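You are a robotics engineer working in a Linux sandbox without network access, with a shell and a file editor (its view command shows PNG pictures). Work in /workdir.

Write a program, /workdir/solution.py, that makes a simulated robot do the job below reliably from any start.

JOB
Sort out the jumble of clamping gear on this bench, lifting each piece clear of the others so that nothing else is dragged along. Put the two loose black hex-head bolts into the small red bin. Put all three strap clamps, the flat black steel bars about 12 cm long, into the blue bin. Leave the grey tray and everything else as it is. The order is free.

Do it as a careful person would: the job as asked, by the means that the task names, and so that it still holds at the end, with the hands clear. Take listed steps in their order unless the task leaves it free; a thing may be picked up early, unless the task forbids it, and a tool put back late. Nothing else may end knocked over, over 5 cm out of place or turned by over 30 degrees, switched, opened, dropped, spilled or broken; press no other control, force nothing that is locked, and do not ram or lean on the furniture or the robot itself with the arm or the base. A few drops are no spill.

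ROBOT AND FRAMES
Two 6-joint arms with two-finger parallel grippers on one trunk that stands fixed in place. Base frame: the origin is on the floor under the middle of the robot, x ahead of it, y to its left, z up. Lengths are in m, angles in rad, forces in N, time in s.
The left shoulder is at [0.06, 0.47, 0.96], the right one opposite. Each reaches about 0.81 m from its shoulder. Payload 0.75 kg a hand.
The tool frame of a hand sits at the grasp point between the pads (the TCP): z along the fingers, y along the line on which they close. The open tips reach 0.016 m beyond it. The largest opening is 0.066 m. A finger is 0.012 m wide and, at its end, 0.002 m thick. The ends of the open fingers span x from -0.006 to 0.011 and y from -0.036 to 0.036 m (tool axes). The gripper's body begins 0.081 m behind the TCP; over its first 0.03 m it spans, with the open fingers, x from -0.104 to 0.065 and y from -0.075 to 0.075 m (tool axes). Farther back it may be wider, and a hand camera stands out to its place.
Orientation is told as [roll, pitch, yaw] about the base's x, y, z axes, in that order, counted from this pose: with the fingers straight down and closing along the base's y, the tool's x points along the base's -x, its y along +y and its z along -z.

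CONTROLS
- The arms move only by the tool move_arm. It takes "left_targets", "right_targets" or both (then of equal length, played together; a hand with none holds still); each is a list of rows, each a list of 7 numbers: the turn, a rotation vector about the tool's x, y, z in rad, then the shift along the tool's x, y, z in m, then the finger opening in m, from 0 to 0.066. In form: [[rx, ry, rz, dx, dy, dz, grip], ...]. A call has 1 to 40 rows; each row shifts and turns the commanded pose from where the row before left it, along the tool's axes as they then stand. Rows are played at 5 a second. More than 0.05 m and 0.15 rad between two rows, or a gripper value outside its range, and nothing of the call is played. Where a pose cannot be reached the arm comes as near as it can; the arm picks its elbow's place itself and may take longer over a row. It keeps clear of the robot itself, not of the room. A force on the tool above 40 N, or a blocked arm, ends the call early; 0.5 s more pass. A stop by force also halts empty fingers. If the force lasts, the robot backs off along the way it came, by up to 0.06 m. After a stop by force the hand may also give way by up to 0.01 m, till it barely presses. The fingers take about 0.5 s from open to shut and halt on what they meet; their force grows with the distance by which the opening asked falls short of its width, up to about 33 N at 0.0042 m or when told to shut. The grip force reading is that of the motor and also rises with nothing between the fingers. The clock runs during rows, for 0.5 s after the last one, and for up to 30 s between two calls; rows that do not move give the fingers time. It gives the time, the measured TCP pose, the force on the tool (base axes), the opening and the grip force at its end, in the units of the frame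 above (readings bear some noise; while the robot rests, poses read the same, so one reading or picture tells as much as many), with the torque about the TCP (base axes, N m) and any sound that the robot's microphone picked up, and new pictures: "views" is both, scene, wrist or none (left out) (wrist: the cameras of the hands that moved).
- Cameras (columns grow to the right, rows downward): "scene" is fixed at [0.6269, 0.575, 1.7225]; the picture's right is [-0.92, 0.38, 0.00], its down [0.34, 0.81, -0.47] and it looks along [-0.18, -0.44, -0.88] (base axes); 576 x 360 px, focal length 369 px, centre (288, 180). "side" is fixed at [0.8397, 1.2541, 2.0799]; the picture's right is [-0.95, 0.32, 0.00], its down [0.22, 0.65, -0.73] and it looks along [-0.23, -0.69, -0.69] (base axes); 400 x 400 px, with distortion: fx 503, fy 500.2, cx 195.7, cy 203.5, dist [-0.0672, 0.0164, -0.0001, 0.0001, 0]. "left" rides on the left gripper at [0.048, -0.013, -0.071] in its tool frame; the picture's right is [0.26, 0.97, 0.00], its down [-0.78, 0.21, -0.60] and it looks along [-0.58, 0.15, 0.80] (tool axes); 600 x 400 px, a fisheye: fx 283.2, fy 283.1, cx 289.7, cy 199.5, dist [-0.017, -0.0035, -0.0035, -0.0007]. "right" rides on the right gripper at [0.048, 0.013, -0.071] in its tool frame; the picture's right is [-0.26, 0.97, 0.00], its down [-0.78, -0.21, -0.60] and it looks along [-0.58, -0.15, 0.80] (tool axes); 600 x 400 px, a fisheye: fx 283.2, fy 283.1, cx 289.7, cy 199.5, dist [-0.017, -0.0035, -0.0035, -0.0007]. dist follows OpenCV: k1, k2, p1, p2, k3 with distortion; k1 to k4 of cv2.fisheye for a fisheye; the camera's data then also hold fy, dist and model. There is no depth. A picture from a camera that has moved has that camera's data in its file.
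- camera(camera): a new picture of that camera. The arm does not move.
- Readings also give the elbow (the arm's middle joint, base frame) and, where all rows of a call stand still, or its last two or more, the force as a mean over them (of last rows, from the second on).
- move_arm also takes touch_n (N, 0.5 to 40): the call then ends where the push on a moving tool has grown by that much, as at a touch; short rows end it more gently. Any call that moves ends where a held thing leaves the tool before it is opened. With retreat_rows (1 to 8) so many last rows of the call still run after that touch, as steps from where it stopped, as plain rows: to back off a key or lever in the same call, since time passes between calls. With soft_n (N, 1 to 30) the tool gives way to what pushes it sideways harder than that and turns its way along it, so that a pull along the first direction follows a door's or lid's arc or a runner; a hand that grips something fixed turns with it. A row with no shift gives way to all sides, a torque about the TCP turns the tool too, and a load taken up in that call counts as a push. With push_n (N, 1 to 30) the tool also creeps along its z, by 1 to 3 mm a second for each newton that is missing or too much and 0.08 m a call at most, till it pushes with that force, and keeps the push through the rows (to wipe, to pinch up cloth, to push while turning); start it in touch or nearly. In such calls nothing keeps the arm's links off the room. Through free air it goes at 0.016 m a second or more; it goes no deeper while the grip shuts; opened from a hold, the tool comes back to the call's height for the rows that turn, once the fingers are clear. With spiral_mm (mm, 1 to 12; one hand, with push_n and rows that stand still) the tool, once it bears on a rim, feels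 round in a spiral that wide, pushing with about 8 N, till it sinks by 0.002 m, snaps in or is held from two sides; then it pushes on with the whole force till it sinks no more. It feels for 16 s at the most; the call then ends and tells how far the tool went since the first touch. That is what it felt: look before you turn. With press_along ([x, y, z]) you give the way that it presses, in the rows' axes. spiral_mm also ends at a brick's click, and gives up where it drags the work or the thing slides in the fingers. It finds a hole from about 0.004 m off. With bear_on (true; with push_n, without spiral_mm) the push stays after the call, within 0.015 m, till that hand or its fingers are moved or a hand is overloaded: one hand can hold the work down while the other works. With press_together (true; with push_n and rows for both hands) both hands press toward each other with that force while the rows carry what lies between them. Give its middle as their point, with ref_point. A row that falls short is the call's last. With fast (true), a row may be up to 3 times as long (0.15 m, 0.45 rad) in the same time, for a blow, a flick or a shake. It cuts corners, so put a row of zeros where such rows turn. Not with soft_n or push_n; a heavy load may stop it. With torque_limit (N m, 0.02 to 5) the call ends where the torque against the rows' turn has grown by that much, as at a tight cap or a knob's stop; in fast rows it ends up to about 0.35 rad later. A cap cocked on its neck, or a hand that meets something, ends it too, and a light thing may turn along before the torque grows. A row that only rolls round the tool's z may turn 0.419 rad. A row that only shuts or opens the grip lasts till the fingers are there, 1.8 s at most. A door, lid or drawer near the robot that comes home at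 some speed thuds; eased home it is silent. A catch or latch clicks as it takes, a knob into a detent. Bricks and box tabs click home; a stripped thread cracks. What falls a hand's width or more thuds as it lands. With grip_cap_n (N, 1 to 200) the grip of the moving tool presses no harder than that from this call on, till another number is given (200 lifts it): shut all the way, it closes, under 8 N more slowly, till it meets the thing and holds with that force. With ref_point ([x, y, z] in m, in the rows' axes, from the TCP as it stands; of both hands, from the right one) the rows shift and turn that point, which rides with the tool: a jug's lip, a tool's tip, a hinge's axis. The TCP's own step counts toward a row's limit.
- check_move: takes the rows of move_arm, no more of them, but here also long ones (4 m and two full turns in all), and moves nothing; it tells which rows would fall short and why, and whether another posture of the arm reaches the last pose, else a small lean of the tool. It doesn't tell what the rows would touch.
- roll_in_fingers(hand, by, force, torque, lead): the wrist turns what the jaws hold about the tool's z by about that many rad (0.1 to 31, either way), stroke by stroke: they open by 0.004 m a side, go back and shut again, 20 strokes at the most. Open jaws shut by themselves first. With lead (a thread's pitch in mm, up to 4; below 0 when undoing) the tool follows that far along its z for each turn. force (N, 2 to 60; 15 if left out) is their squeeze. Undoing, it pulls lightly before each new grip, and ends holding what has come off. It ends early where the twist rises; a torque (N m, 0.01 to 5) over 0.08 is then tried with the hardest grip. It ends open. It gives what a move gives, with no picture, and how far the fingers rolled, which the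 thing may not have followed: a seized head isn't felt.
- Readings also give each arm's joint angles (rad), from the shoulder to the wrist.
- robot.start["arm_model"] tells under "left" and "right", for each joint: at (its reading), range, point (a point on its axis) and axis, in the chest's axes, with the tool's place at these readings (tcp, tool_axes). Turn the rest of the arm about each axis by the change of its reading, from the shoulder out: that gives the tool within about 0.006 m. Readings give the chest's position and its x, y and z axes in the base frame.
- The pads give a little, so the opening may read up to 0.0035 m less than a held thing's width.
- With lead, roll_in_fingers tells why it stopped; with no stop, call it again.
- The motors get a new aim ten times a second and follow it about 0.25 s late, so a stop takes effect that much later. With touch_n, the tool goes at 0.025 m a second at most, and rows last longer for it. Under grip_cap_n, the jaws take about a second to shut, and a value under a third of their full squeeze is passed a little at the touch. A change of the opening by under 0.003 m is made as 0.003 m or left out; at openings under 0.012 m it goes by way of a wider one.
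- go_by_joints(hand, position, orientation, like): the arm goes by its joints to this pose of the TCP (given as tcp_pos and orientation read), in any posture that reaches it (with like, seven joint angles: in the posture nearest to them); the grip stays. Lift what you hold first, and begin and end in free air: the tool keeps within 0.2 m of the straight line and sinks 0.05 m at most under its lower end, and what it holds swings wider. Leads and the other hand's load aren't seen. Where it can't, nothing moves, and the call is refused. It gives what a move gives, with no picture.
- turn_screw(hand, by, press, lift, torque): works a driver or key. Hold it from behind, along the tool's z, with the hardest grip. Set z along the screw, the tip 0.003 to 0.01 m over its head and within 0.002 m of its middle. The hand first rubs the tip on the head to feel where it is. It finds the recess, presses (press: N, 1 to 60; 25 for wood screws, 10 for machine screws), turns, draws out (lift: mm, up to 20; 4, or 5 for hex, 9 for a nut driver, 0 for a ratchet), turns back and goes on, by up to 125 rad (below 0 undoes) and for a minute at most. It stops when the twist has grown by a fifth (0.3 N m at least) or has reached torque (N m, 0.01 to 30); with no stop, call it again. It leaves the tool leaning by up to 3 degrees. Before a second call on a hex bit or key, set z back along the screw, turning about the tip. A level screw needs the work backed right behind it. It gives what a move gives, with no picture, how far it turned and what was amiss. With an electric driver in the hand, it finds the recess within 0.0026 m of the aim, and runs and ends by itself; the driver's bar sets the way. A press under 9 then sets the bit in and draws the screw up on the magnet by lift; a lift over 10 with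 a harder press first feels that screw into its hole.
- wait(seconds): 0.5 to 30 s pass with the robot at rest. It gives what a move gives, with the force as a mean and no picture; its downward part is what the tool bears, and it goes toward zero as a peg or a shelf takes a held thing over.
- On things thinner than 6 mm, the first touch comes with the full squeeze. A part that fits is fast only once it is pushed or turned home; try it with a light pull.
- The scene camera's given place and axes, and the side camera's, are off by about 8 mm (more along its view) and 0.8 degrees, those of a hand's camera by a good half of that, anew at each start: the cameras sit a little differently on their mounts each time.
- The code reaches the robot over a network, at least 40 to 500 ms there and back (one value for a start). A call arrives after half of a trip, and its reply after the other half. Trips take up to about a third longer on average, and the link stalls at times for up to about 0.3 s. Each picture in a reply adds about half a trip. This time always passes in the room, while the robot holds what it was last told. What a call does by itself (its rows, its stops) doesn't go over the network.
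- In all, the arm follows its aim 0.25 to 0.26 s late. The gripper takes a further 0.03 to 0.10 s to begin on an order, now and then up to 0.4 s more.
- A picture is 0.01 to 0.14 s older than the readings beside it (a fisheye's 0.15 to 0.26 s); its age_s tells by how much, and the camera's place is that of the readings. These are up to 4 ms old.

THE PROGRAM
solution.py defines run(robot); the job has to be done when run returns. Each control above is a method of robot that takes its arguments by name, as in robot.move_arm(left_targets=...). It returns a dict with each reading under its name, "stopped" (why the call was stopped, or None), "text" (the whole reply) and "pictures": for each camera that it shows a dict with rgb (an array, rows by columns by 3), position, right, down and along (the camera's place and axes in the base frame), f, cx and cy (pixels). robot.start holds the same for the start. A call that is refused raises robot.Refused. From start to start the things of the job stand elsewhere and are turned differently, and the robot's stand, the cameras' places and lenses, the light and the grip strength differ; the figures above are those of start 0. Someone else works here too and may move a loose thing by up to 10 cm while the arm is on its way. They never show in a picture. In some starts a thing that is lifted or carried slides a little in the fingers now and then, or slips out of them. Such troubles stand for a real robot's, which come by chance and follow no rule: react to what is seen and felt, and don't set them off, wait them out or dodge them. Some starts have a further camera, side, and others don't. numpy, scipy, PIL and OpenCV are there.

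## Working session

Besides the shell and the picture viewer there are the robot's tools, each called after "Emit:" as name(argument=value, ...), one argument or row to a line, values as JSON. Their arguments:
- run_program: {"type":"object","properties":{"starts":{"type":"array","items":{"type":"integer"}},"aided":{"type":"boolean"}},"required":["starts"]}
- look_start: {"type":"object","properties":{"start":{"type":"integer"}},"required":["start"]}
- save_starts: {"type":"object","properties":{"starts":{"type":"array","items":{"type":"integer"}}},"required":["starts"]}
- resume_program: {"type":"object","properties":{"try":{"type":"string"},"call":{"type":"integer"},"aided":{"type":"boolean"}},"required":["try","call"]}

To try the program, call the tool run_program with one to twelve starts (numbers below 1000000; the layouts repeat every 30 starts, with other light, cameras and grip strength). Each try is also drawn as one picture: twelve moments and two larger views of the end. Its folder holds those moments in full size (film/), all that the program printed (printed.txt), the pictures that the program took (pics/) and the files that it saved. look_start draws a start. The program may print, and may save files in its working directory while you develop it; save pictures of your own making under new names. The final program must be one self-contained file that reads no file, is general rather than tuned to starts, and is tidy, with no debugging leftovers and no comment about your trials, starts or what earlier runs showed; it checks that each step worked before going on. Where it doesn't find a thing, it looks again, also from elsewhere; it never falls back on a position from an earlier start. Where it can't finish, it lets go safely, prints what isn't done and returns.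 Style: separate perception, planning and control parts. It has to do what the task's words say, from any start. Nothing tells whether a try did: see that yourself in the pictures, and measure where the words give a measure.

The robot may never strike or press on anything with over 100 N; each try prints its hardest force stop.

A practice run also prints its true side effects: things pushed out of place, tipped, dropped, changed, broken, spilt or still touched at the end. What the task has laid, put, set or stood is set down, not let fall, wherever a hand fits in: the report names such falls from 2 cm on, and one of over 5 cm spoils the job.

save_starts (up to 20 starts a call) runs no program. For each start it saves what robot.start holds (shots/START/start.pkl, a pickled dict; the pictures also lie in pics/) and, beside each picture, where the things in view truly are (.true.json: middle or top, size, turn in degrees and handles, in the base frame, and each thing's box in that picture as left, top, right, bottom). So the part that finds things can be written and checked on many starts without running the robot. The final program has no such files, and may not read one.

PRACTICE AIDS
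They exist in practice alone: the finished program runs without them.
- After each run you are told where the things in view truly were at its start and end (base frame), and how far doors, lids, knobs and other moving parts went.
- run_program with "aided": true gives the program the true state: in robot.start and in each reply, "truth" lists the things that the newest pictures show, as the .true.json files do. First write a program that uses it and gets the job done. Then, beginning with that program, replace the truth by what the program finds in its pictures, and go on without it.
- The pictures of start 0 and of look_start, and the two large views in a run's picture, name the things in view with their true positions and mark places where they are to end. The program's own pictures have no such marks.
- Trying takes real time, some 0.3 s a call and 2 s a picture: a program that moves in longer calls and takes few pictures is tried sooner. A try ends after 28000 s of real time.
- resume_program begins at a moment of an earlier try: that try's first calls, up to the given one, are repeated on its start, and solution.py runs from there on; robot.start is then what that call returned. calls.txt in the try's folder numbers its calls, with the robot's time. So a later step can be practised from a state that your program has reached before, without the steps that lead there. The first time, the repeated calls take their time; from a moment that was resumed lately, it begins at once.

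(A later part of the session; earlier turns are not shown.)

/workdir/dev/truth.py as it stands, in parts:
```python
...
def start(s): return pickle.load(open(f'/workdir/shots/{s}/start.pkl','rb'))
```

```bash
cd /workdir; cat src/60_arm.py src/65_plan.py
```

```text
# --------------------------------------------------------------------------------------
# Planning: what an arm reaches
# --------------------------------------------------------------------------------------

SWIVEL, UPPER, ELBOW = range(3)
STRETCHED = 0.8  # elbow bend under which the joints' friction reads as a large force


class ArmModel:
    """Joints in order: swivel, upper arm, elbow, forearm roll, wrist bend, tool roll.

    Upper arm and elbow lower the tool as they grow. offset is the twist that leads from
    the tool's pose by the joints to its true pose.
    """

    def __init__(self, start, side):
        model = start["arm_model"][side]
        shoulder, elbow, wrist = np.array(model["point"])[[1, 3, 5]]
        self.shoulder, self.offset = shoulder + start["chest position"], np.zeros(6)
        self.upper, self.fore, self.hand = (
            np.linalg.norm(v) for v in (elbow - shoulder, wrist - elbow, model["tcp"] - wrist))
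        ahead = np.cross(model["axis"][1], UP)
        crank = np.arctan2((elbow - shoulder) @ ahead, (elbow - shoulder) @ UP) - model["at"][1]
        self.limits = np.delete(np.array(model["range"]), 2, axis=0)
        self.limits[UPPER] += crank
        self.limits[ELBOW] = 0.2, self.limits[ELBOW, 1] - crank
        self.limits[4, 0] = 0.2  # a straight wrist would make both rolls swing

    def joints(self, poses):
        """The joint angles for tool poses, with the elbow up. Out of reach, it is straight."""
        poses = nudged(poses, -self.offset)
        wrist = poses[..., :3, 3] - self.hand * poses[..., :3, 2] - self.shoulder
        cosine = ((wrist ** 2).sum(-1) - self.upper ** 2 - self.fore ** 2) / (2 * self.upper * self.fore)
        elbow = np.arccos(np.clip(cosine, -1, 1))
        upper = (np.arctan2(np.hypot(wrist[..., 0], wrist[..., 1]), wrist[..., 2])
                 - np.arctan2(self.fore * np.sin(elbow), self.upper + self.fore * np.cos(elbow)))
        return self.with_wrist(np.arctan2(wrist[..., 1], wrist[..., 0]), upper, elbow, poses[..., :3, :3])

    @staticmethod
    def with_wrist(swivel, upper, elbow, axes):
        r = about(1, -upper - elbow) @ about(2, -swivel) @ axes
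        return np.stack([swivel, upper, elbow, np.arctan2(r[..., 1, 2], r[..., 0, 2]),
                         np.arccos(np.clip(r[..., 2, 2], -1, 1)),
                         np.arctan2(r[..., 2, 1], -r[..., 2, 0])], -1)

    @staticmethod
    def tool_axes(joints):
        swivel, upper, elbow, roll, bend, twist = np.moveaxis(joints, -1, 0)
        return (about(2, swivel) @ about(1, upper + elbow)
                @ about(2, roll) @ about(1, bend) @ about(2, twist))

    def tool_pose(self, joints):
        swivel, upper, elbow = np.moveaxis(joints, -1, 0)[:3]
        links = self.upper * about(1, upper) + self.fore * about(1, upper + elbow)
        axes = self.tool_axes(joints)
        position = self.shoulder + (about(2, swivel) @ links + self.hand * axes)[..., 2]
        return nudged(make_pose(position, axes), self.offset)

    def leeway(self, joints):
        """The angle that is left to the nearest end of a joint's range."""
        return np.minimum(joints - self.limits[:, 0], self.limits[:, 1] - joints).min(-1)

    def strain(self, joints):
        """A cost for postures near the ends of the arm's reach; infinite beyond them."""
        leeway = self.leeway(joints)
        stretch = np.maximum(STRETCHED + 0.05 - joints[..., ELBOW], 0)
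        return np.where(leeway > 0, np.maximum(1 - leeway / 0.2, 0) ** 2 + 3 * stretch ** 2, np.inf)

    def with_upper_arm(self, joints, least):
        """The same tool position with the upper arm's angle kept above least; the hand leans for it."""
        swivel, upper, elbow = np.moveaxis(joints, -1, 0)[:3]
        axes = about(2, -swivel) @ self.tool_axes(joints)
        hand = self.hand * (axes[..., 2, 2] + 1j * axes[..., 0, 2])  # the arm's plane as complex numbers
        held = np.maximum(upper, least)
        span = (self.upper * (np.exp(1j * upper) - np.exp(1j * held))
                + self.fore * np.exp(1j * (upper + elbow)) + hand)
        cosine = (self.fore ** 2 + abs(span) ** 2 - abs(hand) ** 2) / (2 * self.fore * abs(span))
        slope = np.angle(span) % (2 * np.pi) - np.arccos(np.clip(cosine, -1, 1))
        lean = np.angle((span - self.fore * np.exp(1j * slope)) / hand)
        leaning = self.with_wrist(swivel, held, slope - held, about(2, swivel) @ about(1, lean) @ axes)
        return np.where((held > upper)[..., None], leaning, joints)

    def raised(self, joints, heights):
        """The tool lifted without a turn, by the elbow alone."""
        swivel, upper, elbow = np.moveaxis(joints, -1, 0)[:3]
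        slope = np.arccos(np.clip(np.cos(upper + elbow) + heights / self.fore, -1, 1))
        return self.with_wrist(swivel, upper, slope - upper, self.tool_axes(joints))

    def stepped(self, path):
        """A path on which a stretched arm moves its upper arm and elbow in turn, rising first.

        Moved against each other there, their friction would add up to a stop on force.
        """
        steps = np.diff(path, axis=0)
        opposed = ((steps[:, UPPER] * steps[:, ELBOW] < -1e-6)
                   & (np.minimum(path[1:, ELBOW], path[:-1, ELBOW]) < STRETCHED))
        parts, first = [path[:1]], 0
        while first < len(steps):
            last = first + 1
            while (opposed[first] and last < len(steps) and opposed[last]
                   and abs(path[last + 1, ELBOW] - path[first, ELBOW]) < 0.17):
                last += 1
            if opposed[first]:
                middle = (path[first] + path[last]) / 2
                top = np.minimum(path[first], path[last])
                parts.append([self.with_wrist(middle[SWIVEL], top[UPPER], top[ELBOW], self.tool_axes(middle))])
            parts.append(path[last:last + 1])
            first = last
        return np.concatenate(parts)
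# --------------------------------------------------------------------------------------
# Planning: routes, grasps and places
# --------------------------------------------------------------------------------------

CARRY_HEIGHTS = BENCH_TOP + np.array([0.084, 0.097, 0.112])  # of the lowest point of hand and load
HEIGHT_COSTS = np.array([0.9, 0.3, 0.0])
CLUTTER_HEIGHT = BENCH_TOP + 0.08  # the other things on the bench stay below it
GRIP_POINT = np.array([0.003, 0.0, 0.009])
TIP_BEYOND_GRIP = 0.007
DRAWN_IN = np.array([0.35, 2.0])  # upper arm and elbow
RELEASE_PLAY = 0.011
HOPELESS = 15.0  # a plan of this cost is not tried
FINGER_POINTS = np.vstack([FINGER.corners[:3], FINGER.points[::2]])


def finger_points(side, offsets):
    return (FINGER_POINTS + np.multiply.outer(offsets, [[0.0, 1.0, 0.0]])) * (1, side, 1)


def hand_points(opening, load=None):
    """Points on the hand's edges, and on those of a load given in the tool's frame."""
    parts = [HAND.points, HAND.corners, finger_points(1, opening / 2), finger_points(-1, opening / 2)]
    if load is not None:
        spine = np.linspace(load.shape.low, load.shape.high, 14) * (1, 0, 0)
        parts.append(carry(load.pose, np.vstack([load.shape.corners, load.shape.points[::2], spine])))
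    return np.vstack(parts)


def lowest(poses, points):
    return (poses[..., 2, :3] @ points.T).min(-1) + poses[..., 2, 3]


def crowding(points, obstacles):
    """A cost for each cloud of points: 0 in the open, 1 at a touch, steep beyond."""
    cost, flat = np.zeros(points.shape[:-2]), points.reshape(-1, 3)
    columns = np.ascontiguousarray(flat.T)
    for thing in obstacles:
        bulk, margin = thing.shape.bulk, thing.shape.margin
        corners = carry(thing.pose, bulk.corners).T
        near = ((columns > corners.min(1, keepdims=True) - margin)
                & (columns < corners.max(1, keepdims=True) + margin)).all(0)
        gaps = np.full(len(flat), margin)
        gaps[near] = bulk.distance(carry(inverse(thing.pose), flat[near]), margin)
        gap = gaps.reshape(points.shape[:-1]).min(-1)
        cost += ((1 - gap / margin) ** 2 - 1500 * np.minimum(gap, 0)) * margin / 0.008
    return cost


def dense(corners, step=0.07):
    """A path of joint angles through corners, in small steps."""
    parts = [np.linspace(a, b, int(np.abs(b - a).max() / step) + 2)[1:]
             for a, b in zip(corners, corners[1:])]
    return np.vstack([corners[0]] + parts)


def plumb_path(arm, poses, heights, least_upper=-np.inf):
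    """Joint angles at heights straight above tool poses."""
    above = shifted(poses[..., None, :, :], np.multiply.outer(heights, UP))
    return arm.with_upper_arm(arm.joints(above), least_upper)


def least_upper_for(shape, joints):
    """The shoulder can hold and lower a heavy load at a distance, but it cannot raise it."""
    return joints[..., UPPER] if shape.heavy else -np.inf


def plan_route(arm, start, goal, opening, obstacles, load=None):
    """The cost and path of the best way between two postures, above all that is on the bench."""
    points = hand_points(opening, load)
    reaches = [None, start[1:3], goal[1:3]] + ([] if load and load.shape.heavy else [DRAWN_IN])
    best = (np.inf, None)
    for rank, reach in enumerate(reaches):
        if best[0] < 0.15 * rank:
            break
        between = [] if reach is None else [np.r_[end[0], reach, end[3:]] for end in (start, goal)]
        path = dense([start, *between, goal])
        rises = np.maximum(CARRY_HEIGHTS - lowest(arm.tool_pose(path), points)[:, None], 0)
        layers = arm.raised(path[:, None].repeat(len(CARRY_HEIGHTS), 1), rises)
        costs = HEIGHT_COSTS + arm.strain(layers) + crowding(carry(arm.tool_pose(layers), points[::3]), obstacles)
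        path = layers[np.arange(len(path)), minimum_filter1d(costs.argmin(1), 3)]
        path = dense(arm.stepped(dense([start, *path, goal])))
        cost = crowding(carry(arm.tool_pose(path), points), obstacles).max() + 0.15 * rank
        if cost < best[0] and arm.leeway(path).min() > min(arm.leeway(start), 0) - 0.02:
            best = cost, path
    return best


def upright_frame(pose):
    """A frame at a lying piece: x along it, y across the faces to grip, z up."""
    along = pose[:3, 0]
    side = min(pose[:3, 1:3].T, key=lambda axis: abs(axis[2]))
    side = side * np.copysign(1, np.cross(along, side)[2])
    return make_pose(pose[:3, 3], np.c_[along, side, np.cross(along, side)])


class Grasp:
    """One way to take a piece. pose is that of the open hand in the piece's frame."""

    def __init__(self, cost, pose, opening, width, play, load):
        self.cost, self.pose, self.opening, self.width = cost, pose, opening, width
        self.play, self.load = play, load


def grasp_options(arm, piece, obstacles):
    """Grasps that the arm reaches and can lift from, best first."""
    frame = upright_frame(piece.pose)
    lie = inverse(frame) @ piece.pose
    waist, bottom = carry(lie, piece.shape.waist), lowest(lie, piece.shape.corners)
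    width = np.ptp(waist[:, 1])
    deepest = max(waist[:, 2].max() - 0.021, bottom + 0.0025)
    tips = [deepest] + [z for z in waist[:, 2].max() - (0.016, 0.012) if z > deepest + 0.003]
    steep = 0.24 if piece.shape.heavy else 0.4  # a flat face, unlike a shank, tips under a sideways lean
    flip, pitch, roll, tip, station = np.array(list(itertools.product(
        (0, np.pi), np.linspace(-0.77, 0.77, 15), np.linspace(-steep, steep, 5), tips,
        (-0.015, 0, 0.015) if piece.shape.heavy else [0]))).T
    centres = waist.mean(0) * (1, 1, 0) + np.c_[station, 0 * tip, tip + TIP_BEYOND_GRIP]
    square = about(2, flip) @ FINGERS_DOWN @ about(1, pitch)
    held, shut = (make_pose(centres, axes) @ make_pose(-GRIP_POINT)
                  for axes in (square, about(0, roll) @ square))
    poses = frame @ shut
    joints = arm.joints(poses)
    lifts = plumb_path(arm, poses, [0.025, 0.05], least_upper_for(piece.shape, joints[:, None]))
    costs = (0.8 * pitch ** 2 + 0.7 * (roll / steep) ** 2 + 130 * (tip - deepest) + 70 * np.abs(station)
             + arm.strain(joints) + arm.strain(lifts).max(-1))
    kept = np.flatnonzero(np.isfinite(costs))
    poses, costs, held, lifts = poses[kept], costs[kept], held[kept], lifts[kept]

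    plays, chosen = np.array([0.0015, 0.003, 0.005, 0.008, 0.012]), []
    for side in (1, -1):
        points = carry(poses[:, None], finger_points(side, width / 2 + plays))
        grounded = np.maximum(frame[2, 3] + bottom + 0.001 - points[..., 2].min(-1), 0)
        tightness = crowding(points, obstacles) + (1 - plays / plays[-1]) ** 2 + (grounded / 0.004) ** 2
        chosen.append(plays[tightness.argmin(-1)])
        costs = costs + tightness.min(-1)
    body = carry(np.concatenate([poses[:, None], arm.tool_pose(lifts[:, -1:])], 1), HAND.points)
    costs = costs + crowding(body, obstacles + [piece]).max(-1) + low_body_cost(poses)
    return [Grasp(costs[i], inverse(piece.pose) @ poses[i] @ make_pose((0, (chosen[0][i] - chosen[1][i]) / 2, 0)),
                  width + chosen[0][i] + chosen[1][i], width, min(chosen[0][i], chosen[1][i]),
                  Thing(piece.name, piece.shape, inverse(held[i]) @ lie))
            for i in np.argsort(costs)]


def low_body_cost(poses):
    return (np.maximum(CLUTTER_HEIGHT - lowest(poses, HAND.corners), 0) / 0.035) ** 2


def lanes_in(bin_shape, size):
    """Where pieces of a size can lie side by side in a bin, with room for the fingers.

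    Each row holds: pattern, lane, x, y, yaw. The lanes of one pattern fit beside each other.
    """
    inner, rows = 2 * (bin_shape.half - WALL), []
    pitch, border = size[1] + 0.016, size[1] / 2 + 0.026
    for pattern, (way, count, skew) in enumerate(itertools.product((0, 1), (2, 3, 4), np.linspace(-0.34, 0.34, 5))):
        slack = (inner[1 - way] - (count - 1) * pitch - 2 * border) / (count + 1)
        if not -0.002 < slack < 0.016:
            continue
        free = (inner[way] - size[0]) / 2 - 0.006
        for lane, along, flip in itertools.product(
                range(count), np.linspace(-free, free, 1 + 2 * round(free / 0.025)), (0, np.pi)):
            across = (lane - (count - 1) / 2) * (pitch + slack)
            rows.append((pattern, lane, *np.roll((along, across), way), way * np.pi / 2 + flip + skew))
    return np.array(rows)


def place_options(arm, start, load, width, target, obstacles, to_follow, floor):
    """Costs and ways down for the places of a load in a bin, with room for pieces to follow."""
    piece_pose = arm.tool_pose(start) @ load.pose
    lie = inverse(upright_frame(piece_pose)) @ piece_pose
    corners = carry(lie, load.shape.corners)
    foot = np.r_[(corners.min(0) + corners.max(0))[:2] / 2, corners[:, 2].min()]
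    lanes = lanes_in(target.shape, np.ptp(corners, axis=0)).repeat(6, 0)
    lean, slant = np.resize(list(itertools.product((0.0, 0.13, 0.26), (0, 1))), (len(lanes), 2)).T
    spots = target.pose @ make_pose(np.c_[lanes[:, 2:4], 0 * lean], about(2, lanes[:, 4]))
    outward = spots[:, :3, 3] - arm.shoulder
    poses = nudged(spots @ make_pose(-foot) @ lie @ inverse(load.pose),
                   np.c_[0 * outward, lean[:, None] * unit(np.cross(outward, UP))])

    # A slanted way enters over the pattern's nearest spot and shifts across under the rim.
    nearest = np.where(lanes[:, :1] == lanes[:, 0], np.linalg.norm(outward, axis=1), np.inf).argmin(1)
    entry = slant[:, None] * (outward[nearest] - outward)
    poses = shifted(poses[:, None], entry[:, None] * np.array([[1.0], [0.7], [0.0], [0.0]]))
    levels = np.maximum(CARRY_HEIGHTS[0] - np.array([0.0, 0.017, 0.034, 1.0]), floor)
    least, load_points = least_upper_for(load.shape, start), carry(load.pose, load.shape.corners)
    reached = poses
    for _ in range(3):
        poses = shifted(poses, np.multiply.outer(levels - lowest(reached, load_points), UP))
        ways = arm.with_upper_arm(arm.joints(poses), least)
        reached = arm.tool_pose(ways)
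    lying = reached[:, -1] @ load.pose @ inverse(lie)
    fall = lying[:, 2, 3] + foot[2] - floor
    costs = (arm.strain(ways).max(-1) + (fall / 0.012) ** 2 + 12 * (1 - lying[:, 2, 2])
             + 0.3 * slant + 0.05 * np.abs(ways[:, 0] - start).sum(-1) + low_body_cost(reached[:, -1]))
    costs[np.ptp(ways, axis=1).max(-1) > 1.0] = np.inf
    points, kept = hand_points(width + RELEASE_PLAY / 2, load), costs < min(costs.min() + 4, HOPELESS)
    rough = np.full(len(lanes), np.inf)
    rough[kept] = costs[kept] + crowding(carry(reached[kept, ::3], points[::6]), obstacles).max(-1)
    keys, lane_of = np.unique(lanes[:, :2], axis=0, return_inverse=True)
    order = np.argsort(rough)[:kept.sum()]
    kept = np.concatenate([order[lane_of[order] == lane][:3] for lane in range(len(keys))])
    costs = costs[kept] + crowding(carry(reached[kept], points), obstacles).max(-1)

    lane_costs = np.array([costs[lane_of[kept] == lane].min(initial=8.0) for lane in range(len(keys))])
    for lane, key in enumerate(keys):
        others = sorted(lane_costs[(keys[:, 0] == key[0]) & (keys[:, 1] != key[1])])
        costs[lane_of[kept] == lane] += 0.5 * sum((others + [8.0] * to_follow)[:to_follow])
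    return costs, ways[kept]


def plan_carry(arm, start, load, width, target, obstacles, to_follow):
    """The cost, the route and the way down that bring a load into its bin, or None.

    Only where the bin's floor has no room is the load laid on what is there already.
    """
    tops = [carry(thing.pose, thing.shape.corners)[:, 2].max() + 0.002
            for thing in obstacles if thing.shape is load.shape and lies_in(thing, target)]
    for storey, floor in enumerate([BENCH_TOP + FLOOR] + sorted(tops)[-1:]):
        costs, ways = place_options(arm, start, load, width, target, obstacles, to_follow, floor)
        best = (HOPELESS, None, None)
        for i in np.argsort(costs)[:8]:
            if costs[i] < best[0] - 1.5:
                cost, route = plan_route(arm, start, ways[i, 0], width, obstacles, load)
                best = min(best, (cost + costs[i], route, ways[i]), key=lambda plan: plan[0])
        if best[1] is not None:
            return best[0] + storey * HOPELESS, *best[1:]
    return None


def lies_in(thing, container):
    place = (inverse(container.pose) @ thing.pose)[:2, 3]
    return bool((np.abs(place) < container.shape.half - WALL).all())


def plan_grasp(arm, now, piece, target, obstacles, to_follow):
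    """The grasp that serves best for the whole way of a piece into its bin, or None."""
    best, tried = (np.inf, None), []
    for grasp in grasp_options(arm, piece, obstacles):
        if grasp.cost > min(best[0], HOPELESS) or best[0] < grasp.cost + 0.35 * len(tried) < HOPELESS:
            break
        if any(np.less(gap_between(grasp.load.pose, other), (0.012, 0.05)).all() for other in tried):
            continue
        tried.append(grasp.load.pose)
        pose = piece.pose @ grasp.pose
        joints = arm.joints(pose)
        lifted = plumb_path(arm, pose, [0.05], least_upper_for(piece.shape, joints))[0]
        plan = plan_carry(arm, lifted, grasp.load, grasp.width, target, obstacles, to_follow)
        if plan is not None:
            cost = grasp.cost + plan[0] + 0.05 * np.abs(joints - now).sum()
            best = min(best, (cost, grasp), key=lambda option: option[0])
    return best[1]
```

```bash
cd /workdir; cat dev/exp2.py dev/tools.py dev/truthmodels.py dev/truth.py dev/t3.py dev/t1.py dev/build.sh dev/mont.py; ls runs shots/0 runs/004_start0
```

```text
import pickle
LOG=[]
def read_pose(r,side): return make_pose(r[side+'_tcp_pos'],Rotation.from_euler('xyz',r[side+'_orientation']).as_matrix()@FINGERS_DOWN)
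class H:
    def __init__(s,robot,side,E,things):
        s.robot,s.side,s.E,s.things=robot,side,E,things; s.last=d=robot.start; s.arm=ArmModel(d,side)
        s.read=s.cmd=read_pose(d,side); s.body=Thing(side); v=View(d['pictures'][side]); s.grip=.066
        s.mount,q=find_mount(v,inverse(s.read)@v.given_pose,.0659); E.place(s.body,s.read,spread_of(.006,.05)); s.see(v)
    def see(s,v):
        s.E.loosen(s.body,spread_of(.002,.01)); v.clear=v.lens_area&~v.cover(finger_shape(s.last[s.side+'_gripper_width']).solids,inverse(s.mount),4); v.pose=s.body.pose@s.mount
        g=s.E.aim(v,s.body,s.mount,[outline_of(v,t,s.things) for t in s.things]); s.E.absorb(v,s.body,s.mount,g,s.things,s.things)
        tw=twist_between(s.read,s.body.pose); print('   look',s.body.pose[:3,3].round(4),(tw[:3]*1e3).round(1),np.degrees(tw[3:]).round(1))
    def look(s,name=None):
        r=s.robot.camera(camera=s.side); LOG.append(('look',r)); s.see(View(r['pictures'][s.side]))
        if name:
            t=min((t for t in r['truth'] if name in t['name']),key=lambda t:np.linalg.norm(t['centre']-s.body.pose[:3,3])); print('   truth',t['centre'],t['yaw'],t['tilt'],t['foot_top_z'])
    def play(s,target,step=.015,hold=1,grip=None,tag='',**kw):
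        if grip is not None: s.grip=grip
        tw=twist_between(s.cmd,target); n=int(max(1,np.ceil(np.linalg.norm(tw[:3])/step),np.ceil(np.linalg.norm(tw[3:])/.1)))
        P=nudged(s.cmd,np.linspace(0,1,n+1)[:,None]*tw); D=inverse(P[:-1])@P[1:]
        rows=[[*map(float,turn_vector(d[:3,:3])),*map(float,d[:3,3]),s.grip] for d in D]+[[0]*6+[s.grip]]*hold
        q=s.arm.joints(P)
        s.last=r=s.robot.move_arm(**{s.side+'_targets':rows},**kw); LOG.append((tag,r)); s.cmd=target
        new=read_pose(r,s.side); s.body.pose=nudged(new,twist_between(s.read,s.body.pose)); s.read=new
        I=lambda v:(v*1e3).round().astype(int)
        print(tag,'dq',I(q[-1]-q[0]),'e',I(s.arm.joints(new)-q[-1]),'mm',I(twist_between(target,new)[:3]),'F',np.round(r[s.side+'_contact_force']),'w',r[s.side+'_gripper_width'],r[s.side+'_grasp_force'],r['stopped'] or '',[l for l in r['text'].split('\n') if not l.startswith(('t:','left_','right_','chest','left joints','right joints'))] or '')
        if r['stopped']: s.cmd=new
    def go(s,true,**kw): s.play(nudged(true,-twist_between(s.read,s.body.pose)),**kw)
    def fix(s,true,**kw): s.play(nudged(s.cmd,twist_between(s.body.pose,true)),**kw)
    def by(s,d,**kw): s.play(shifted(s.cmd,d),**kw)
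def tool(p,yaw,pitch=0,roll=0): return make_pose(p,turn([0,0,yaw])@FINGERS_DOWN@turn([0,pitch,0])@turn([roll,0,0]))
def run(robot):
    things=true_things(robot.start['truth']); E=Estimate()
    for t in things: E.place(t,t.pose,level_spread(.0003,.002))
    L=H(robot,'left',E,things); R=H(robot,'right',E,things)
    print(robot.check_move(left_targets=[[0,0,0,0,0,.01,.066]])['text'])
    R.go(tool([.33,-.3,.93],0))
    L.go(tool([.425,.04,.88],-np.pi/2,-.35),step=.02); L.look()
    for d in [(0,0,-.02),(0,0,.005),(0,0,.005),(0,0,.005),(0,0,.005),(.005,0,0),(.005,0,0),(.005,0,0),(-.02,0,0),(0,.02,0),(0,-.02,0),(.005,0,0)]: L.by(d)
    L.look()
    G=tool([.425,.0215,.796],-np.pi/2,-.35)@make_pose([-.0035,0,-.012])
    L.go(G@make_pose([0,0,-.04]),grip=.045); L.look(); L.fix(G@make_pose([0,0,-.03])); L.look(); L.fix(G,step=.007); L.look('strap')
    A=min(things,key=lambda t:np.linalg.norm(t.pose[:3,3]-G[:3,3])); things.remove(A)
    L.by([0,0,0],grip=0,hold=3,tag='close'); L.look('strap')
    for i in range(3): L.by([0,0,.025],step=.007,tag='lift'); L.look('strap')
    print(robot.wait(seconds=3)['text'][:150]); L.look('strap')
    for d in [(0,0,.03),(0,0,-.02),(0,0,.02),(0,.03,0),(0,-.03,0)]: L.by(d,tag='load')
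    L.look('strap')
    L.fix(shifted(G,[0,0,.02]),tag='lower'); L.look('strap')
    for i in range(7): L.by([0,0,-.006],tag='down')
    L.look('strap'); L.by([0,0,0],grip=.045,hold=3,tag='open'); L.look('strap'); L.by([0,0,.08]); L.look('strap')
    L.go(tool([.40,.28,.95],0),step=.02)
    yaw=np.radians(60); G=tool([.425+.0035,-.085+.006,.789],yaw,-.1)@make_pose([-.0035,0,-.012])
    R.go(G@make_pose([0,0,-.08]),step=.02,grip=.04); R.look(); R.fix(G@make_pose([0,0,-.03])); R.look(); R.fix(G,step=.007); R.look('bolt')
    A=min(things,key=lambda t:np.linalg.norm(t.pose[:3,3]-G[:3,3])); things.remove(A)
    R.by([0,0,0],grip=0,hold=3,tag='close'); R.look('bolt')
    R.by([0,0,.06],step=.007,tag='lift'); R.look('bolt')
    R.by([0,0,-.08],step=.005,tag='touch',touch_n=5); R.look('bolt')
    R.by([0,0,0],grip=.04,hold=3,tag='open'); R.by([0,0,.08]); R.look('bolt')
    pickle.dump(LOG,open('log.pkl','wb'))
import sys; sys.path.insert(0,'/workdir/dev')
from mont import *; from truth import *; from sol import *
def true_pose(t):
    n=t['name']; c=np.array(t['centre']); R=turn([0,0,np.radians(t.get('yaw',0))])
    if 'tray' in n: return TRAY,make_pose([*c[:2],BENCH_TOP],R)
    if n=='reject bin': return RED_BIN,make_pose([*c[:2],BENCH_TOP],R@turn([0,0,np.pi/2]))
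    if n=='parts bin': return BLUE_BIN,make_pose([*c[:2],BENCH_TOP],R@turn([0,0,np.pi/2]))
    if 'strap' in n: return CLAMP,make_pose(c+R@[.0025,0,-.0025],R@turn([0,0,np.pi]))
    if 'bolt' in n: return BOLT,make_pose(c+R@[-.007,0,-.0003],R@turn([0,.08,0]))
    return None,None
def true_things(T):
    out=[]
    for t in T:
        sh,p=true_pose(t)
        if sh is not None: out.append(Thing(t['name'],sh,p))
        if sh is TRAY:
            c=p[:3,3]; out.append(Thing('bench',BENCH,make_pose(c+[.175,0,0])))
            out.append(Thing('beam',BEAM,make_pose(c+[.385,.39,0],turn([0,0,np.arctan2(-.487,-.276)]))))
    return out
def draw(view,things,k=1.5,blockers=None):
    im=cv2.resize(view.rgb[...,::-1],None,fx=k,fy=k,interpolation=cv2.INTER_CUBIC)
    cs,_=cv2.findContours(view.clear.astype(np.uint8),cv2.RETR_LIST,cv2.CHAIN_APPROX_SIMPLE)
    cv2.polylines(im,[((c+.5)*k).astype(np.int32) for c in cs],True,(255,255,0),1)
    for t in things:
        o=outline_of(view,t,blockers or things).match(1.5)
        for p,h in zip(o.pixels,o.hits()): cv2.circle(im,tuple(((p+.5)*k-.5).round().astype(int)),1,(0,255,0) if h>.5 else (255,0,255),-1)
    return im
def read_pose(r,side): return make_pose(r[side+'_tcp_pos'],Rotation.from_euler('xyz',r[side+'_orientation']).as_matrix()@FINGERS_DOWN)
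def true_pose(t):
    n=t['name']; c=np.array(t['centre']); R=turn([0,0,np.radians(t.get('yaw',0))])
    if 'tray' in n: return TRAY,make_pose([*c[:2],BENCH_TOP],R)
    if n=='reject bin': return RED_BIN,make_pose([*c[:2],BENCH_TOP],R@turn([0,0,np.pi/2]))
    if n=='parts bin': return BLUE_BIN,make_pose([*c[:2],BENCH_TOP],R@turn([0,0,np.pi/2]))
    if 'strap' in n: return CLAMP,make_pose(c+R@[.0025,0,-.0025],R@turn([0,0,np.pi]))
    if 'bolt' in n: return BOLT,make_pose(c+R@[-.007,0,-.0003],R@turn([0,.08,0]))
    return None,None
def true_things(T):
    out=[]
    for t in T:
        sh,p=true_pose(t)
        if sh is not None: out.append(Thing(t['name'],sh,p))
        if sh is TRAY:
            c=p[:3,3]; out.append(Thing('bench',BENCH,make_pose(c+[.175,0,0])))
            out.append(Thing('beam',BEAM,make_pose(c+[.385,.39,0],turn([0,0,np.arctan2(-.487,-.276)]))))
    return out
import json,glob,pickle
def truth(s):
    T={}
    for f in glob.glob(f'/workdir/shots/{s}/pics/*.true.json'):
        for t in json.load(open(f))['things']:
            T[(t['name'],tuple(t['centre']))]=t
    return [T[k] for k in sorted(T)]
def start(s): return pickle.load(open(f'/workdir/shots/{s}/start.pkl','rb'))
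from tools import *
import time
np.set_printoptions(linewidth=200,suppress=True,precision=2)
def gaps(arm,path,pts,obs):
    P=carry(arm.tool_pose(path),pts); return {t.name[:5]:round(float(t.shape.bulk.distance(carry(inverse(t.pose),P),.05).min()*1e3)) for t in obs if t.shape in (BEAM,BLUE_BIN,RED_BIN) and t.shape.bulk.distance(carry(inverse(t.pose),P),.05).min()<.035}
for s in map(int,sys.argv[1:]):
    T=true_things(truth(s)); d=start(s)
    for side,shape,bs in (('left',CLAMP,BLUE_BIN),('right',BOLT,RED_BIN))[:1+(len(sys.argv)<3)]:
        arm=ArmModel(d,side); now=arm.joints(read_pose(d,side)); target=[t for t in T if t.shape is bs][0]
        P=sorted([t for t in T if t.shape is shape],key=lambda t:-np.linalg.norm(t.pose[:3,3]-arm.shoulder))
        for k,p in enumerate(P):
            t0=time.time(); obs=[t for t in T if t is not p and t.shape is not BENCH]; n=len(P)-1-k
            g=plan_grasp(arm,now,p,target,obs,n)
            if g is None: print(s,side,k,'NONE'); continue
            t1=time.time()-t0
            pose=p.pose@g.pose; q=arm.joints(pose); lifted=plumb_path(arm,pose,[.05],least_upper_for(shape,q))[0]
            c,route,way=plan_carry(arm,lifted,g.load,g.width,target,obs,n)
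            end=arm.tool_pose(way[-1])@g.load.pose; loc=inverse(target.pose)@end
            print(s,side[0],k,'g%.1f c%.1f'%(g.cost,c),'st %.0f pit %.2f rol %.2f op %.3f'%(1e3*carry(g.pose,GRIP_POINT[None])[0,0],np.arcsin(pose[2,0]),np.arcsin(pose[2,1]),g.opening),'q',q[1:3],'min3 %.2f'%route[:,2].min(),'->',way[-1][1:3],'tilt',end[2,:2],'at',loc[:2,3],round(np.degrees(np.arctan2(loc[1,0],loc[0,0]))),gaps(arm,np.vstack([route,dense(way)]),hand_points(g.width,g.load),obs),'%.1fs'%t1)
            p.pose=make_pose([*end[:2,3],p.pose[2,3]],about(2,np.arctan2(end[1,0],end[0,0]))); now=way[0]
from tools import *
import time
L=pickle.load(open('/workdir/runs/003_start0/log.pkl','rb'))
things=true_things(truth(0)); E=Estimate()
for t in things: E.place(t,t.pose,level_spread(.0002,.001) if t.name not in('bench','beam') else level_spread(.003,.001))
side='left'; hand=Thing('left'); d=L[0][1]; v=View(d['pictures'][side]); rp=read_pose(d,side)
mount,q=find_mount(v,inverse(rp)@v.given_pose,.0659); print(q,mount[:3,3])
E.place(hand,rp,spread_of(.006,.05)); views=[]; ims=[]
for tag,r in L:
    if 't' in r:
        last=r; new=read_pose(r,side); hand.pose=nudged(new,twist_between(rp,hand.pose)); rp=new
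    if side in r['pictures']:
        t0=time.time(); E.loosen(hand,spread_of(.003,.02))
        v=View(r['pictures'][side]); v.clear=v.lens_area&~v.cover(finger_shape(last['left_gripper_width']).solids,inverse(mount),4); v.pose=hand.pose@mount
        g=E.aim(v,hand,mount,[outline_of(v,t,things) for t in things]); E.absorb(v,hand,mount,g,things,things)
        tw=twist_between(rp,hand.pose); h=np.concatenate([outline_of(v,t,things).match(1.5).hits() for t in things])
        print(len(views),(tw[:3]*1e3).round(1),np.degrees(tw[3:]).round(1),'tool',np.degrees(rp[:3,:3].T@tw[3:]).round(1),np.round(last['left_joint angles'],2),len(h),h.mean().round(2),round(time.time()-t0,2))
        views.append(v); ims.append(draw(v,things))
print([(t.name,t.pose[:3,3].round(4)) for t in things if t.name in('bench','beam')])
mont([ims[i] for i in (0,1,3,4,8,11)],2,1,'/workdir/v/a.png')
pickle.dump([(v.rgb,v.pose) for v in views],open('/workdir/dev/views0.pkl','wb'))
#!/bin/bash
# build.sh OUT [extra files]
cd /workdir; out=$1; shift
python3 - "$out" "$@" <<'P'
import sys,glob
parts=[open(f).read().strip('\n') for f in sorted(glob.glob('src/*.py'))+sys.argv[2:]]
open(sys.argv[1],'w').write('\n\n\n'.join(parts)+'\n')
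P
import cv2, numpy as np, sys
def mont(files, cols, scale=1.0, out='v/m.png', labels=None):
    ims=[]
    for i,f in enumerate(files):
        im=cv2.imread(f) if isinstance(f,str) else f
        im=cv2.resize(im,None,fx=scale,fy=scale,interpolation=cv2.INTER_CUBIC if scale>1 else cv2.INTER_AREA)
        if labels: cv2.putText(im,str(labels[i]),(5,20),0,0.6,(0,255,255),2)
        ims.append(im)
    h=max(i.shape[0] for i in ims); w=max(i.shape[1] for i in ims)
    rows=(len(ims)+cols-1)//cols
    M=np.zeros((rows*h,cols*w,3),np.uint8)
    for k,i in enumerate(ims):
        M[k//cols*h:k//cols*h+i.shape[0],k%cols*w:k%cols*w+i.shape[1]]=i
    cv2.imwrite(out,M)
runs:
003_start0
004_start0
005_start0
006_start0
007_start18
007_start38
007_start48
007_start8

runs/004_start0:
calls.txt
film
film.png
log.pkl
pics
printed.txt
solution.py

shots/0:
pics
start.pkl
```

View /workdir/start0/pics/000_scene.png

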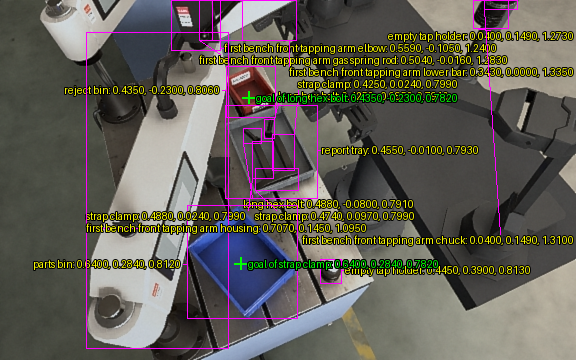

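View /workdir/start0/pics/000_left.png

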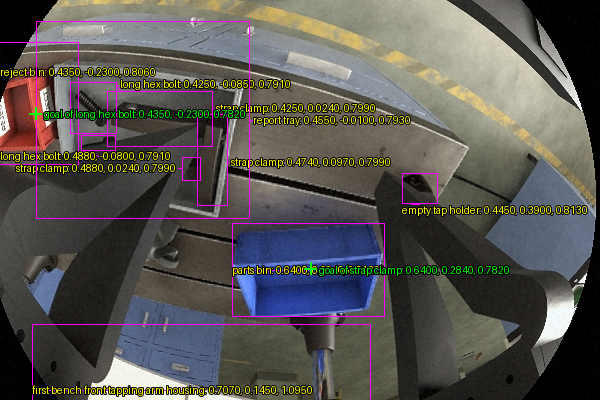

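```bash
cd /workdir; cat runs/004_start0/printed.txt | grep -v look | cut -c1-170 | head -70; python3 - <<'P'
import pickle
d=pickle.load(open('shots/0/start.pkl','rb'))
print(d.keys()); print({k:(v if k!='rgb' else v.shape) for k,v in d['pictures']['left'].items()})
P
```

```text
every row is in reach
 dq [-381 -269  713  113 -430 -391] e [ 2 21 -9  6  2 -5] mm [ 1  2 -4] F [14.  8. -0.] w 0.0659 0.1  
 dq [ 116  491 -207 -335 -500 1841] e [ 0 -3 -5 -2  6  0] mm [ 0 -1  3] F [-11.   9.   1.] w 0.0659 0.1  
 dq [  0  26  24 -10 -47  19] e [  0 -10  -5   0   3   1] mm [ 1 -1  7] F [ 2. -2.  5.] w 0.0659 0.1  
 dq [ 0 -7 -6  3 12 -5] e [ 0 -3  2 -4 -4  6] mm [ 0 -1  1] F [-4.  4.  1.] w 0.0659 0.1  
 dq [ 0 -7 -6  3 12 -5] e [ 0  5  5 -6 -7  7] mm [-1  0 -4] F [-4.  3. -2.] w 0.0659 0.1  
 dq [ 0 -6 -6  3 12 -5] e [ 0 10  9 -5 -6  3] mm [-2  1 -8] F [-7.  7. -4.] w 0.0659 0.1  
 dq [ 0 -6 -7  2 12 -5] e [ 0 16  9 -5 -4  4] mm [ -3   2 -11] F [-5.  6. -6.] w 0.0659 0.0  
 dq [  7  13 -24   1  12   3] e [-2  3  9 -6 -5  2] mm [-3  0 -4] F [-12.  10.  -3.] w 0.0659 0.1  
 dq [  7  13 -24   1  12   3] e [ -1 -10  10  -7  -5   2] mm [-2 -1  3] F [-16.  15.  -0.] w 0.0659 0.1  
 dq [  7  14 -25   1  13   2] e [ -3 -13  13  -5  -7   0] mm [-2 -1  4] F [-16.  15.  -2.] w 0.0659 0.0  
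 dq [-27 -53  96  -3 -49 -11] e [ 3 30 -3 -4  3  6] mm [ -1   2 -16] F [ 18. -16.  -3.] w 0.0659 0.1  
 dq [ 29 -47  84 -14 -26  45] e [-4 30 -4  1  4 -3] mm [ -3   0 -15] F [ 16. -15.  -3.] w 0.0659 0.1  
 dq [-29  47 -84  14  26 -45] e [  4 -11  11  -6  -6   7] mm [0 2 3] F [-14.  16.  -1.] w 0.0659 0.1  
 dq [  7  13 -23   1  12   3] e [ -3 -14  13  -5  -6   2] mm [-3 -1  4] F [-16.  14.  -1.] w 0.0659 0.0  
 dq [ -3  50  22  -6 -83  17] e [  0  -8 -13   1  12  -5] mm [ 2 -2  8] F [ 2. -0.  5.] w 0.0451 0.1  
 dq [ -5  32   2  -2 -27   5] e [  3 -15   5  -3  -5   2] mm [2 0 7] F [0. 1. 5.] w 0.0451 0.0  
 dq [-17  77 -48  -2 -24  -8] e [  2 -10   4   1   6  -3] mm [0 1 4] F [-13.  14.   3.] w 0.0451 0.1  
   truth [0.425, 0.024, 0.799] -90.0 0 [0.779, 0.819]
close dq [0 0 0 0 0 0] e [ 3 -9  2 -1  6 -1] mm [1 1 4] F [-11.  12.   4.] w 0.0196 33.5  
   truth [0.423, 0.024, 0.799] -90.0 0 [0.779, 0.819]
lift dq [  0 -40 -13  13  51 -22] e [ 0 32  4  2  2 -3] mm [ -4   5 -20] F [ -6.   6. -10.] w 0.0196 32.9  
   truth [0.418, 0.028, 0.8] -90.0 2 [0.779, 0.821]
lift dq [  0 -36 -22  12  55 -22] e [-4 64  5  2  1 -3] mm [ -8   6 -38] F [  4.  -5. -19.] w 0.0196 33.2  
   truth [0.414, 0.03, 0.807] -90.0 4 [0.784, 0.829]
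lift dq [  0 -31 -30  11  58 -22] e [-5 94 10 -5 -2  6] mm [-12   7 -56] F [ 16. -18. -27.] w 0.0196 32.8  
   truth [0.411, 0.031, 0.813] -91.0 5 [0.79, 0.837]
t: 40.0
left_tcp_pos: [0.4138, 0.0324, 0.8232]
left_orientation: [-0.105, -0.281, -1.553]
left_contact_force: [17.6, -20.5, -23.7]
left_mean force: [1
   truth [0.412, 0.031, 0.816] -90.0 5 [0.792, 0.84]
load dq [  0 -30 -49  12  75 -26] e [ -5 118  30  -9 -29  12] mm [-12   7 -76] F [ 4. -4. -1.] w 0.0196 32.7 stopped in row 4 (left hand): the force on the tool passed it
load dq [  0  30  14  -7 -42  15] e [ 0 -3  2  1 -2  1] mm [0 0 1] F [-1.  0. -0.] w 0.0196 33.2  ['stops so far: 1, the hardest at 40 N']
load dq [  0 -30 -14   7  42 -15] e [ -3  27  13  -7 -16  14] mm [ -5   2 -19] F [ -5.   2. -12.] w 0.0196 33.1  ['stops so far: 1, the hardest at 40 N']
load dq [ 41 -75 143 -14 -53  64] e [-12  39  -3  -5  -6   4] mm [ -8  -3 -20] F [ 18. -23. -12.] w 0.0196 32.8  ['stops so far: 1, the hardest at 40 N']
load dq [ -41   75 -143   14   53  -64] e [ 5 -4 14  0 -8  2] mm [ 1  3 -2] F [-18.  18.  -4.] w 0.0196 33.0  ['stops so far: 1, the hardest at 40 N']
   truth [0.412, 0.035, 0.822] -90.0 6 [0.798, 0.846]
lower dq [  10  -32   84  -51 -177   91] e [-3 29  0  4  2  0] mm [ -4   3 -17] F [ 12. -11.  -8.] w 0.0196 33.3  ['stops so far: 1, the hardest at 40 N']
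   truth [0.42, 0.025, 0.806] -91.0 2 [0.784, 0.829]
down dq [  0   9   4  -3 -13   6] e [-2 20 -5  9 10 -8] mm [ -3   2 -11] F [ 7. -7. -5.] w 0.0196 32.5  ['stops so far: 1, the hardest at 40 N']
down dq [  0  10   4  -4 -12   6] e [-2 11 -8 12 11 -9] mm [-1  1 -4] F [ 3. -6. -2.] w 0.0196 32.7  ['stops so far: 1, the hardest at 40 N']
down dq [  0  10   3  -4 -12   6] e [ -2   2 -10  11  12 -10] mm [0 0 1] F [0. 1. 0.] w 0.0196 32.8  ['stops so far: 1, the hardest at 40 N']
down dq [  0  10   3  -4 -12   6] e [ -2  -3  -7  11  11 -10] mm [0 0 3] F [ 2. -2.  2.] w 0.0196 32.8  ['stops so far: 1, the hardest at 40 N']
down dq [  0  10   2  -4 -12   6] e [-1 -9 -4  5  5 -6] mm [ 1 -1  6] F [ 4. -3.  5.] w 0.02 33.2  ['stops so far: 1, the hardest at 40 N']
down dq [  0  11   2  -4 -11   6] e [ -1 -18  -6   6  10 -12] mm [ 2 -2 12] F [-1.  2.  9.] w 0.0196 33.0  ['stops so far: 1, the hardest at 40 N']
down dq [  0  11   1  -4 -11   6] e [ -1 -29  -5   4  12 -13] mm [ 2 -3 18] F [-6.  8. 13.] w 0.0196 33.2  ['stops so far: 1, the hardest at 40 N']
   truth [0.426, 0.019, 0.799] -91.0 0 [0.779, 0.819]
open dq [0 0 0 0 0 0] e [ -1 -29  -6   7  14 -13] mm [ 2 -3 18] F [-1. -0. -0.] w 0.0448 0.0  ['stops so far: 1, the hardest at 40 N']
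   truth [0.426, 0.018, 0.799] -91.0 0 [0.779, 0.819]
 dq [   0 -123  -56   46  167  -77] e [ -2  24  18  -4 -12   2] mm [ -5   3 -19] F [-0.  0. -9.] w 0.0448 0.1  ['stops so far: 1, the hardest at 40 N']
   truth [0.426, 0.018, 0.799] -91.0 0 [0.779, 0.819]
 dq [  303  -552   560   307   233 -1412] e [  2  12   5 -14 -12  11] mm [ 0 -2 -6] F [14. -8. -2.] w 0.0448 0.1  ['stops so far: 1, the hardest at 40 N']
 dq [ 263  651 -797   26   21 -779] e [-2  0 10  3 -7 -1] mm [-1 -1 -3] F [-15. -16.  -1.] w 0.04 0.0  ['stops so far: 1, the hardest at 40 N']
 dq [   7   66   43   -6 -131   23] e [ -3   5 -20   1  13  -1] mm [3 1 3] F [3. 3. 6.] w 0.04 0.0  ['stops so far: 1, the hardest at 40 N']
 dq [  5  53  24   5 -70   5] e [  0   5 -11  -3   4   1] mm [2 1 0] F [-10.  -9.   4.] w 0.04 0.2  ['stops so far: 1, the hardest at 40 N']
   truth [0.422, -0.068, 0.791] -150.0 0 [0.779, 0.804]
close dq [0 0 0 0 0 0] e [ -3   6 -11   0   9   2] mm [2 0 0] F [-9. -9.  3.] w 0.0148 32.5  ['stops so far: 1, the hardest at 40 N']
   truth [0.423, -0.073, 0.792] -119.0 1 [0.779, 0.804]
lift dq [  0 -90 -51 -11 140  22] e [ 3 55 -7  4  9 -4] mm [ -6  -2 -27] F [ -2.  -1. -11.] w 0.0148 33.5  ['stops so far: 1, the hardest at 40 N']
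   truth [0.416, -0.077, 0.824] -120.0 2 [0.81, 0.838]
touch dq [   0  126   58   16 -182  -29] e [  3 -72 -64 -12 188  26] mm [-5 -2 53] F [2. 2. 0.] w 0.0148 33.6 stopped in row 2 (right hand): the force on the tool changed
   truth [0.416, -0.076, 0.825] -120.0 2 [0.811, 0.839]
open dq [0 0 0 0 0 0] e [ 0 -1  2  0 -1  0] mm [0 0 0] F [6. 5. 0.] w 0.04 0.1  ['stops so far: 1, the hardest at 40 N']
 dq [   0  -90 -117  -10  205   28] e [ 0 26 13  3 -7 -4] mm [ -3  -2 -17] F [-1. -0. -8.] w 0.04 0.0  ['stops so far: 1, the hardest at 40 N']
   truth [0.415, -0.076, 0.791] -130.0 0 [0.779, 0.804]
dict_keys(['stopped', 'text', 't', 'left_tcp_pos', 'left_orientation', 'left_contact_force', 'left_moment', 'left_gripper_width', 'left_grasp_force', 'left_joint angles', 'left_elbow', 'right_tcp_pos', 'right_orientation', 'right_contact_force', 'right_moment', 'right_gripper_width', 'right_grasp_force', 'right_joint angles', 'right_elbow', 'chest position', 'chest axes', 'pictures', 'arm_model'])
{'position': array([0.2698, 0.1447, 1.1047]), 'right': array([-0.2557,  0.9667,  0.0129]), 'down': array([0.7795, 0.1981, 0.5943]), 'along': array([ 0.572 ,  0.1619, -0.8041]), 'f': 283.2, 'cx': 289.7, 'cy': 199.5, 'fy': 283.1, 'dist': array([-0.017 , -0.0035, -0.0035, -0.0007]), 'model': 'fisheye', 'age_s': 0.194, 'rgb': (400, 600, 3)}
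```

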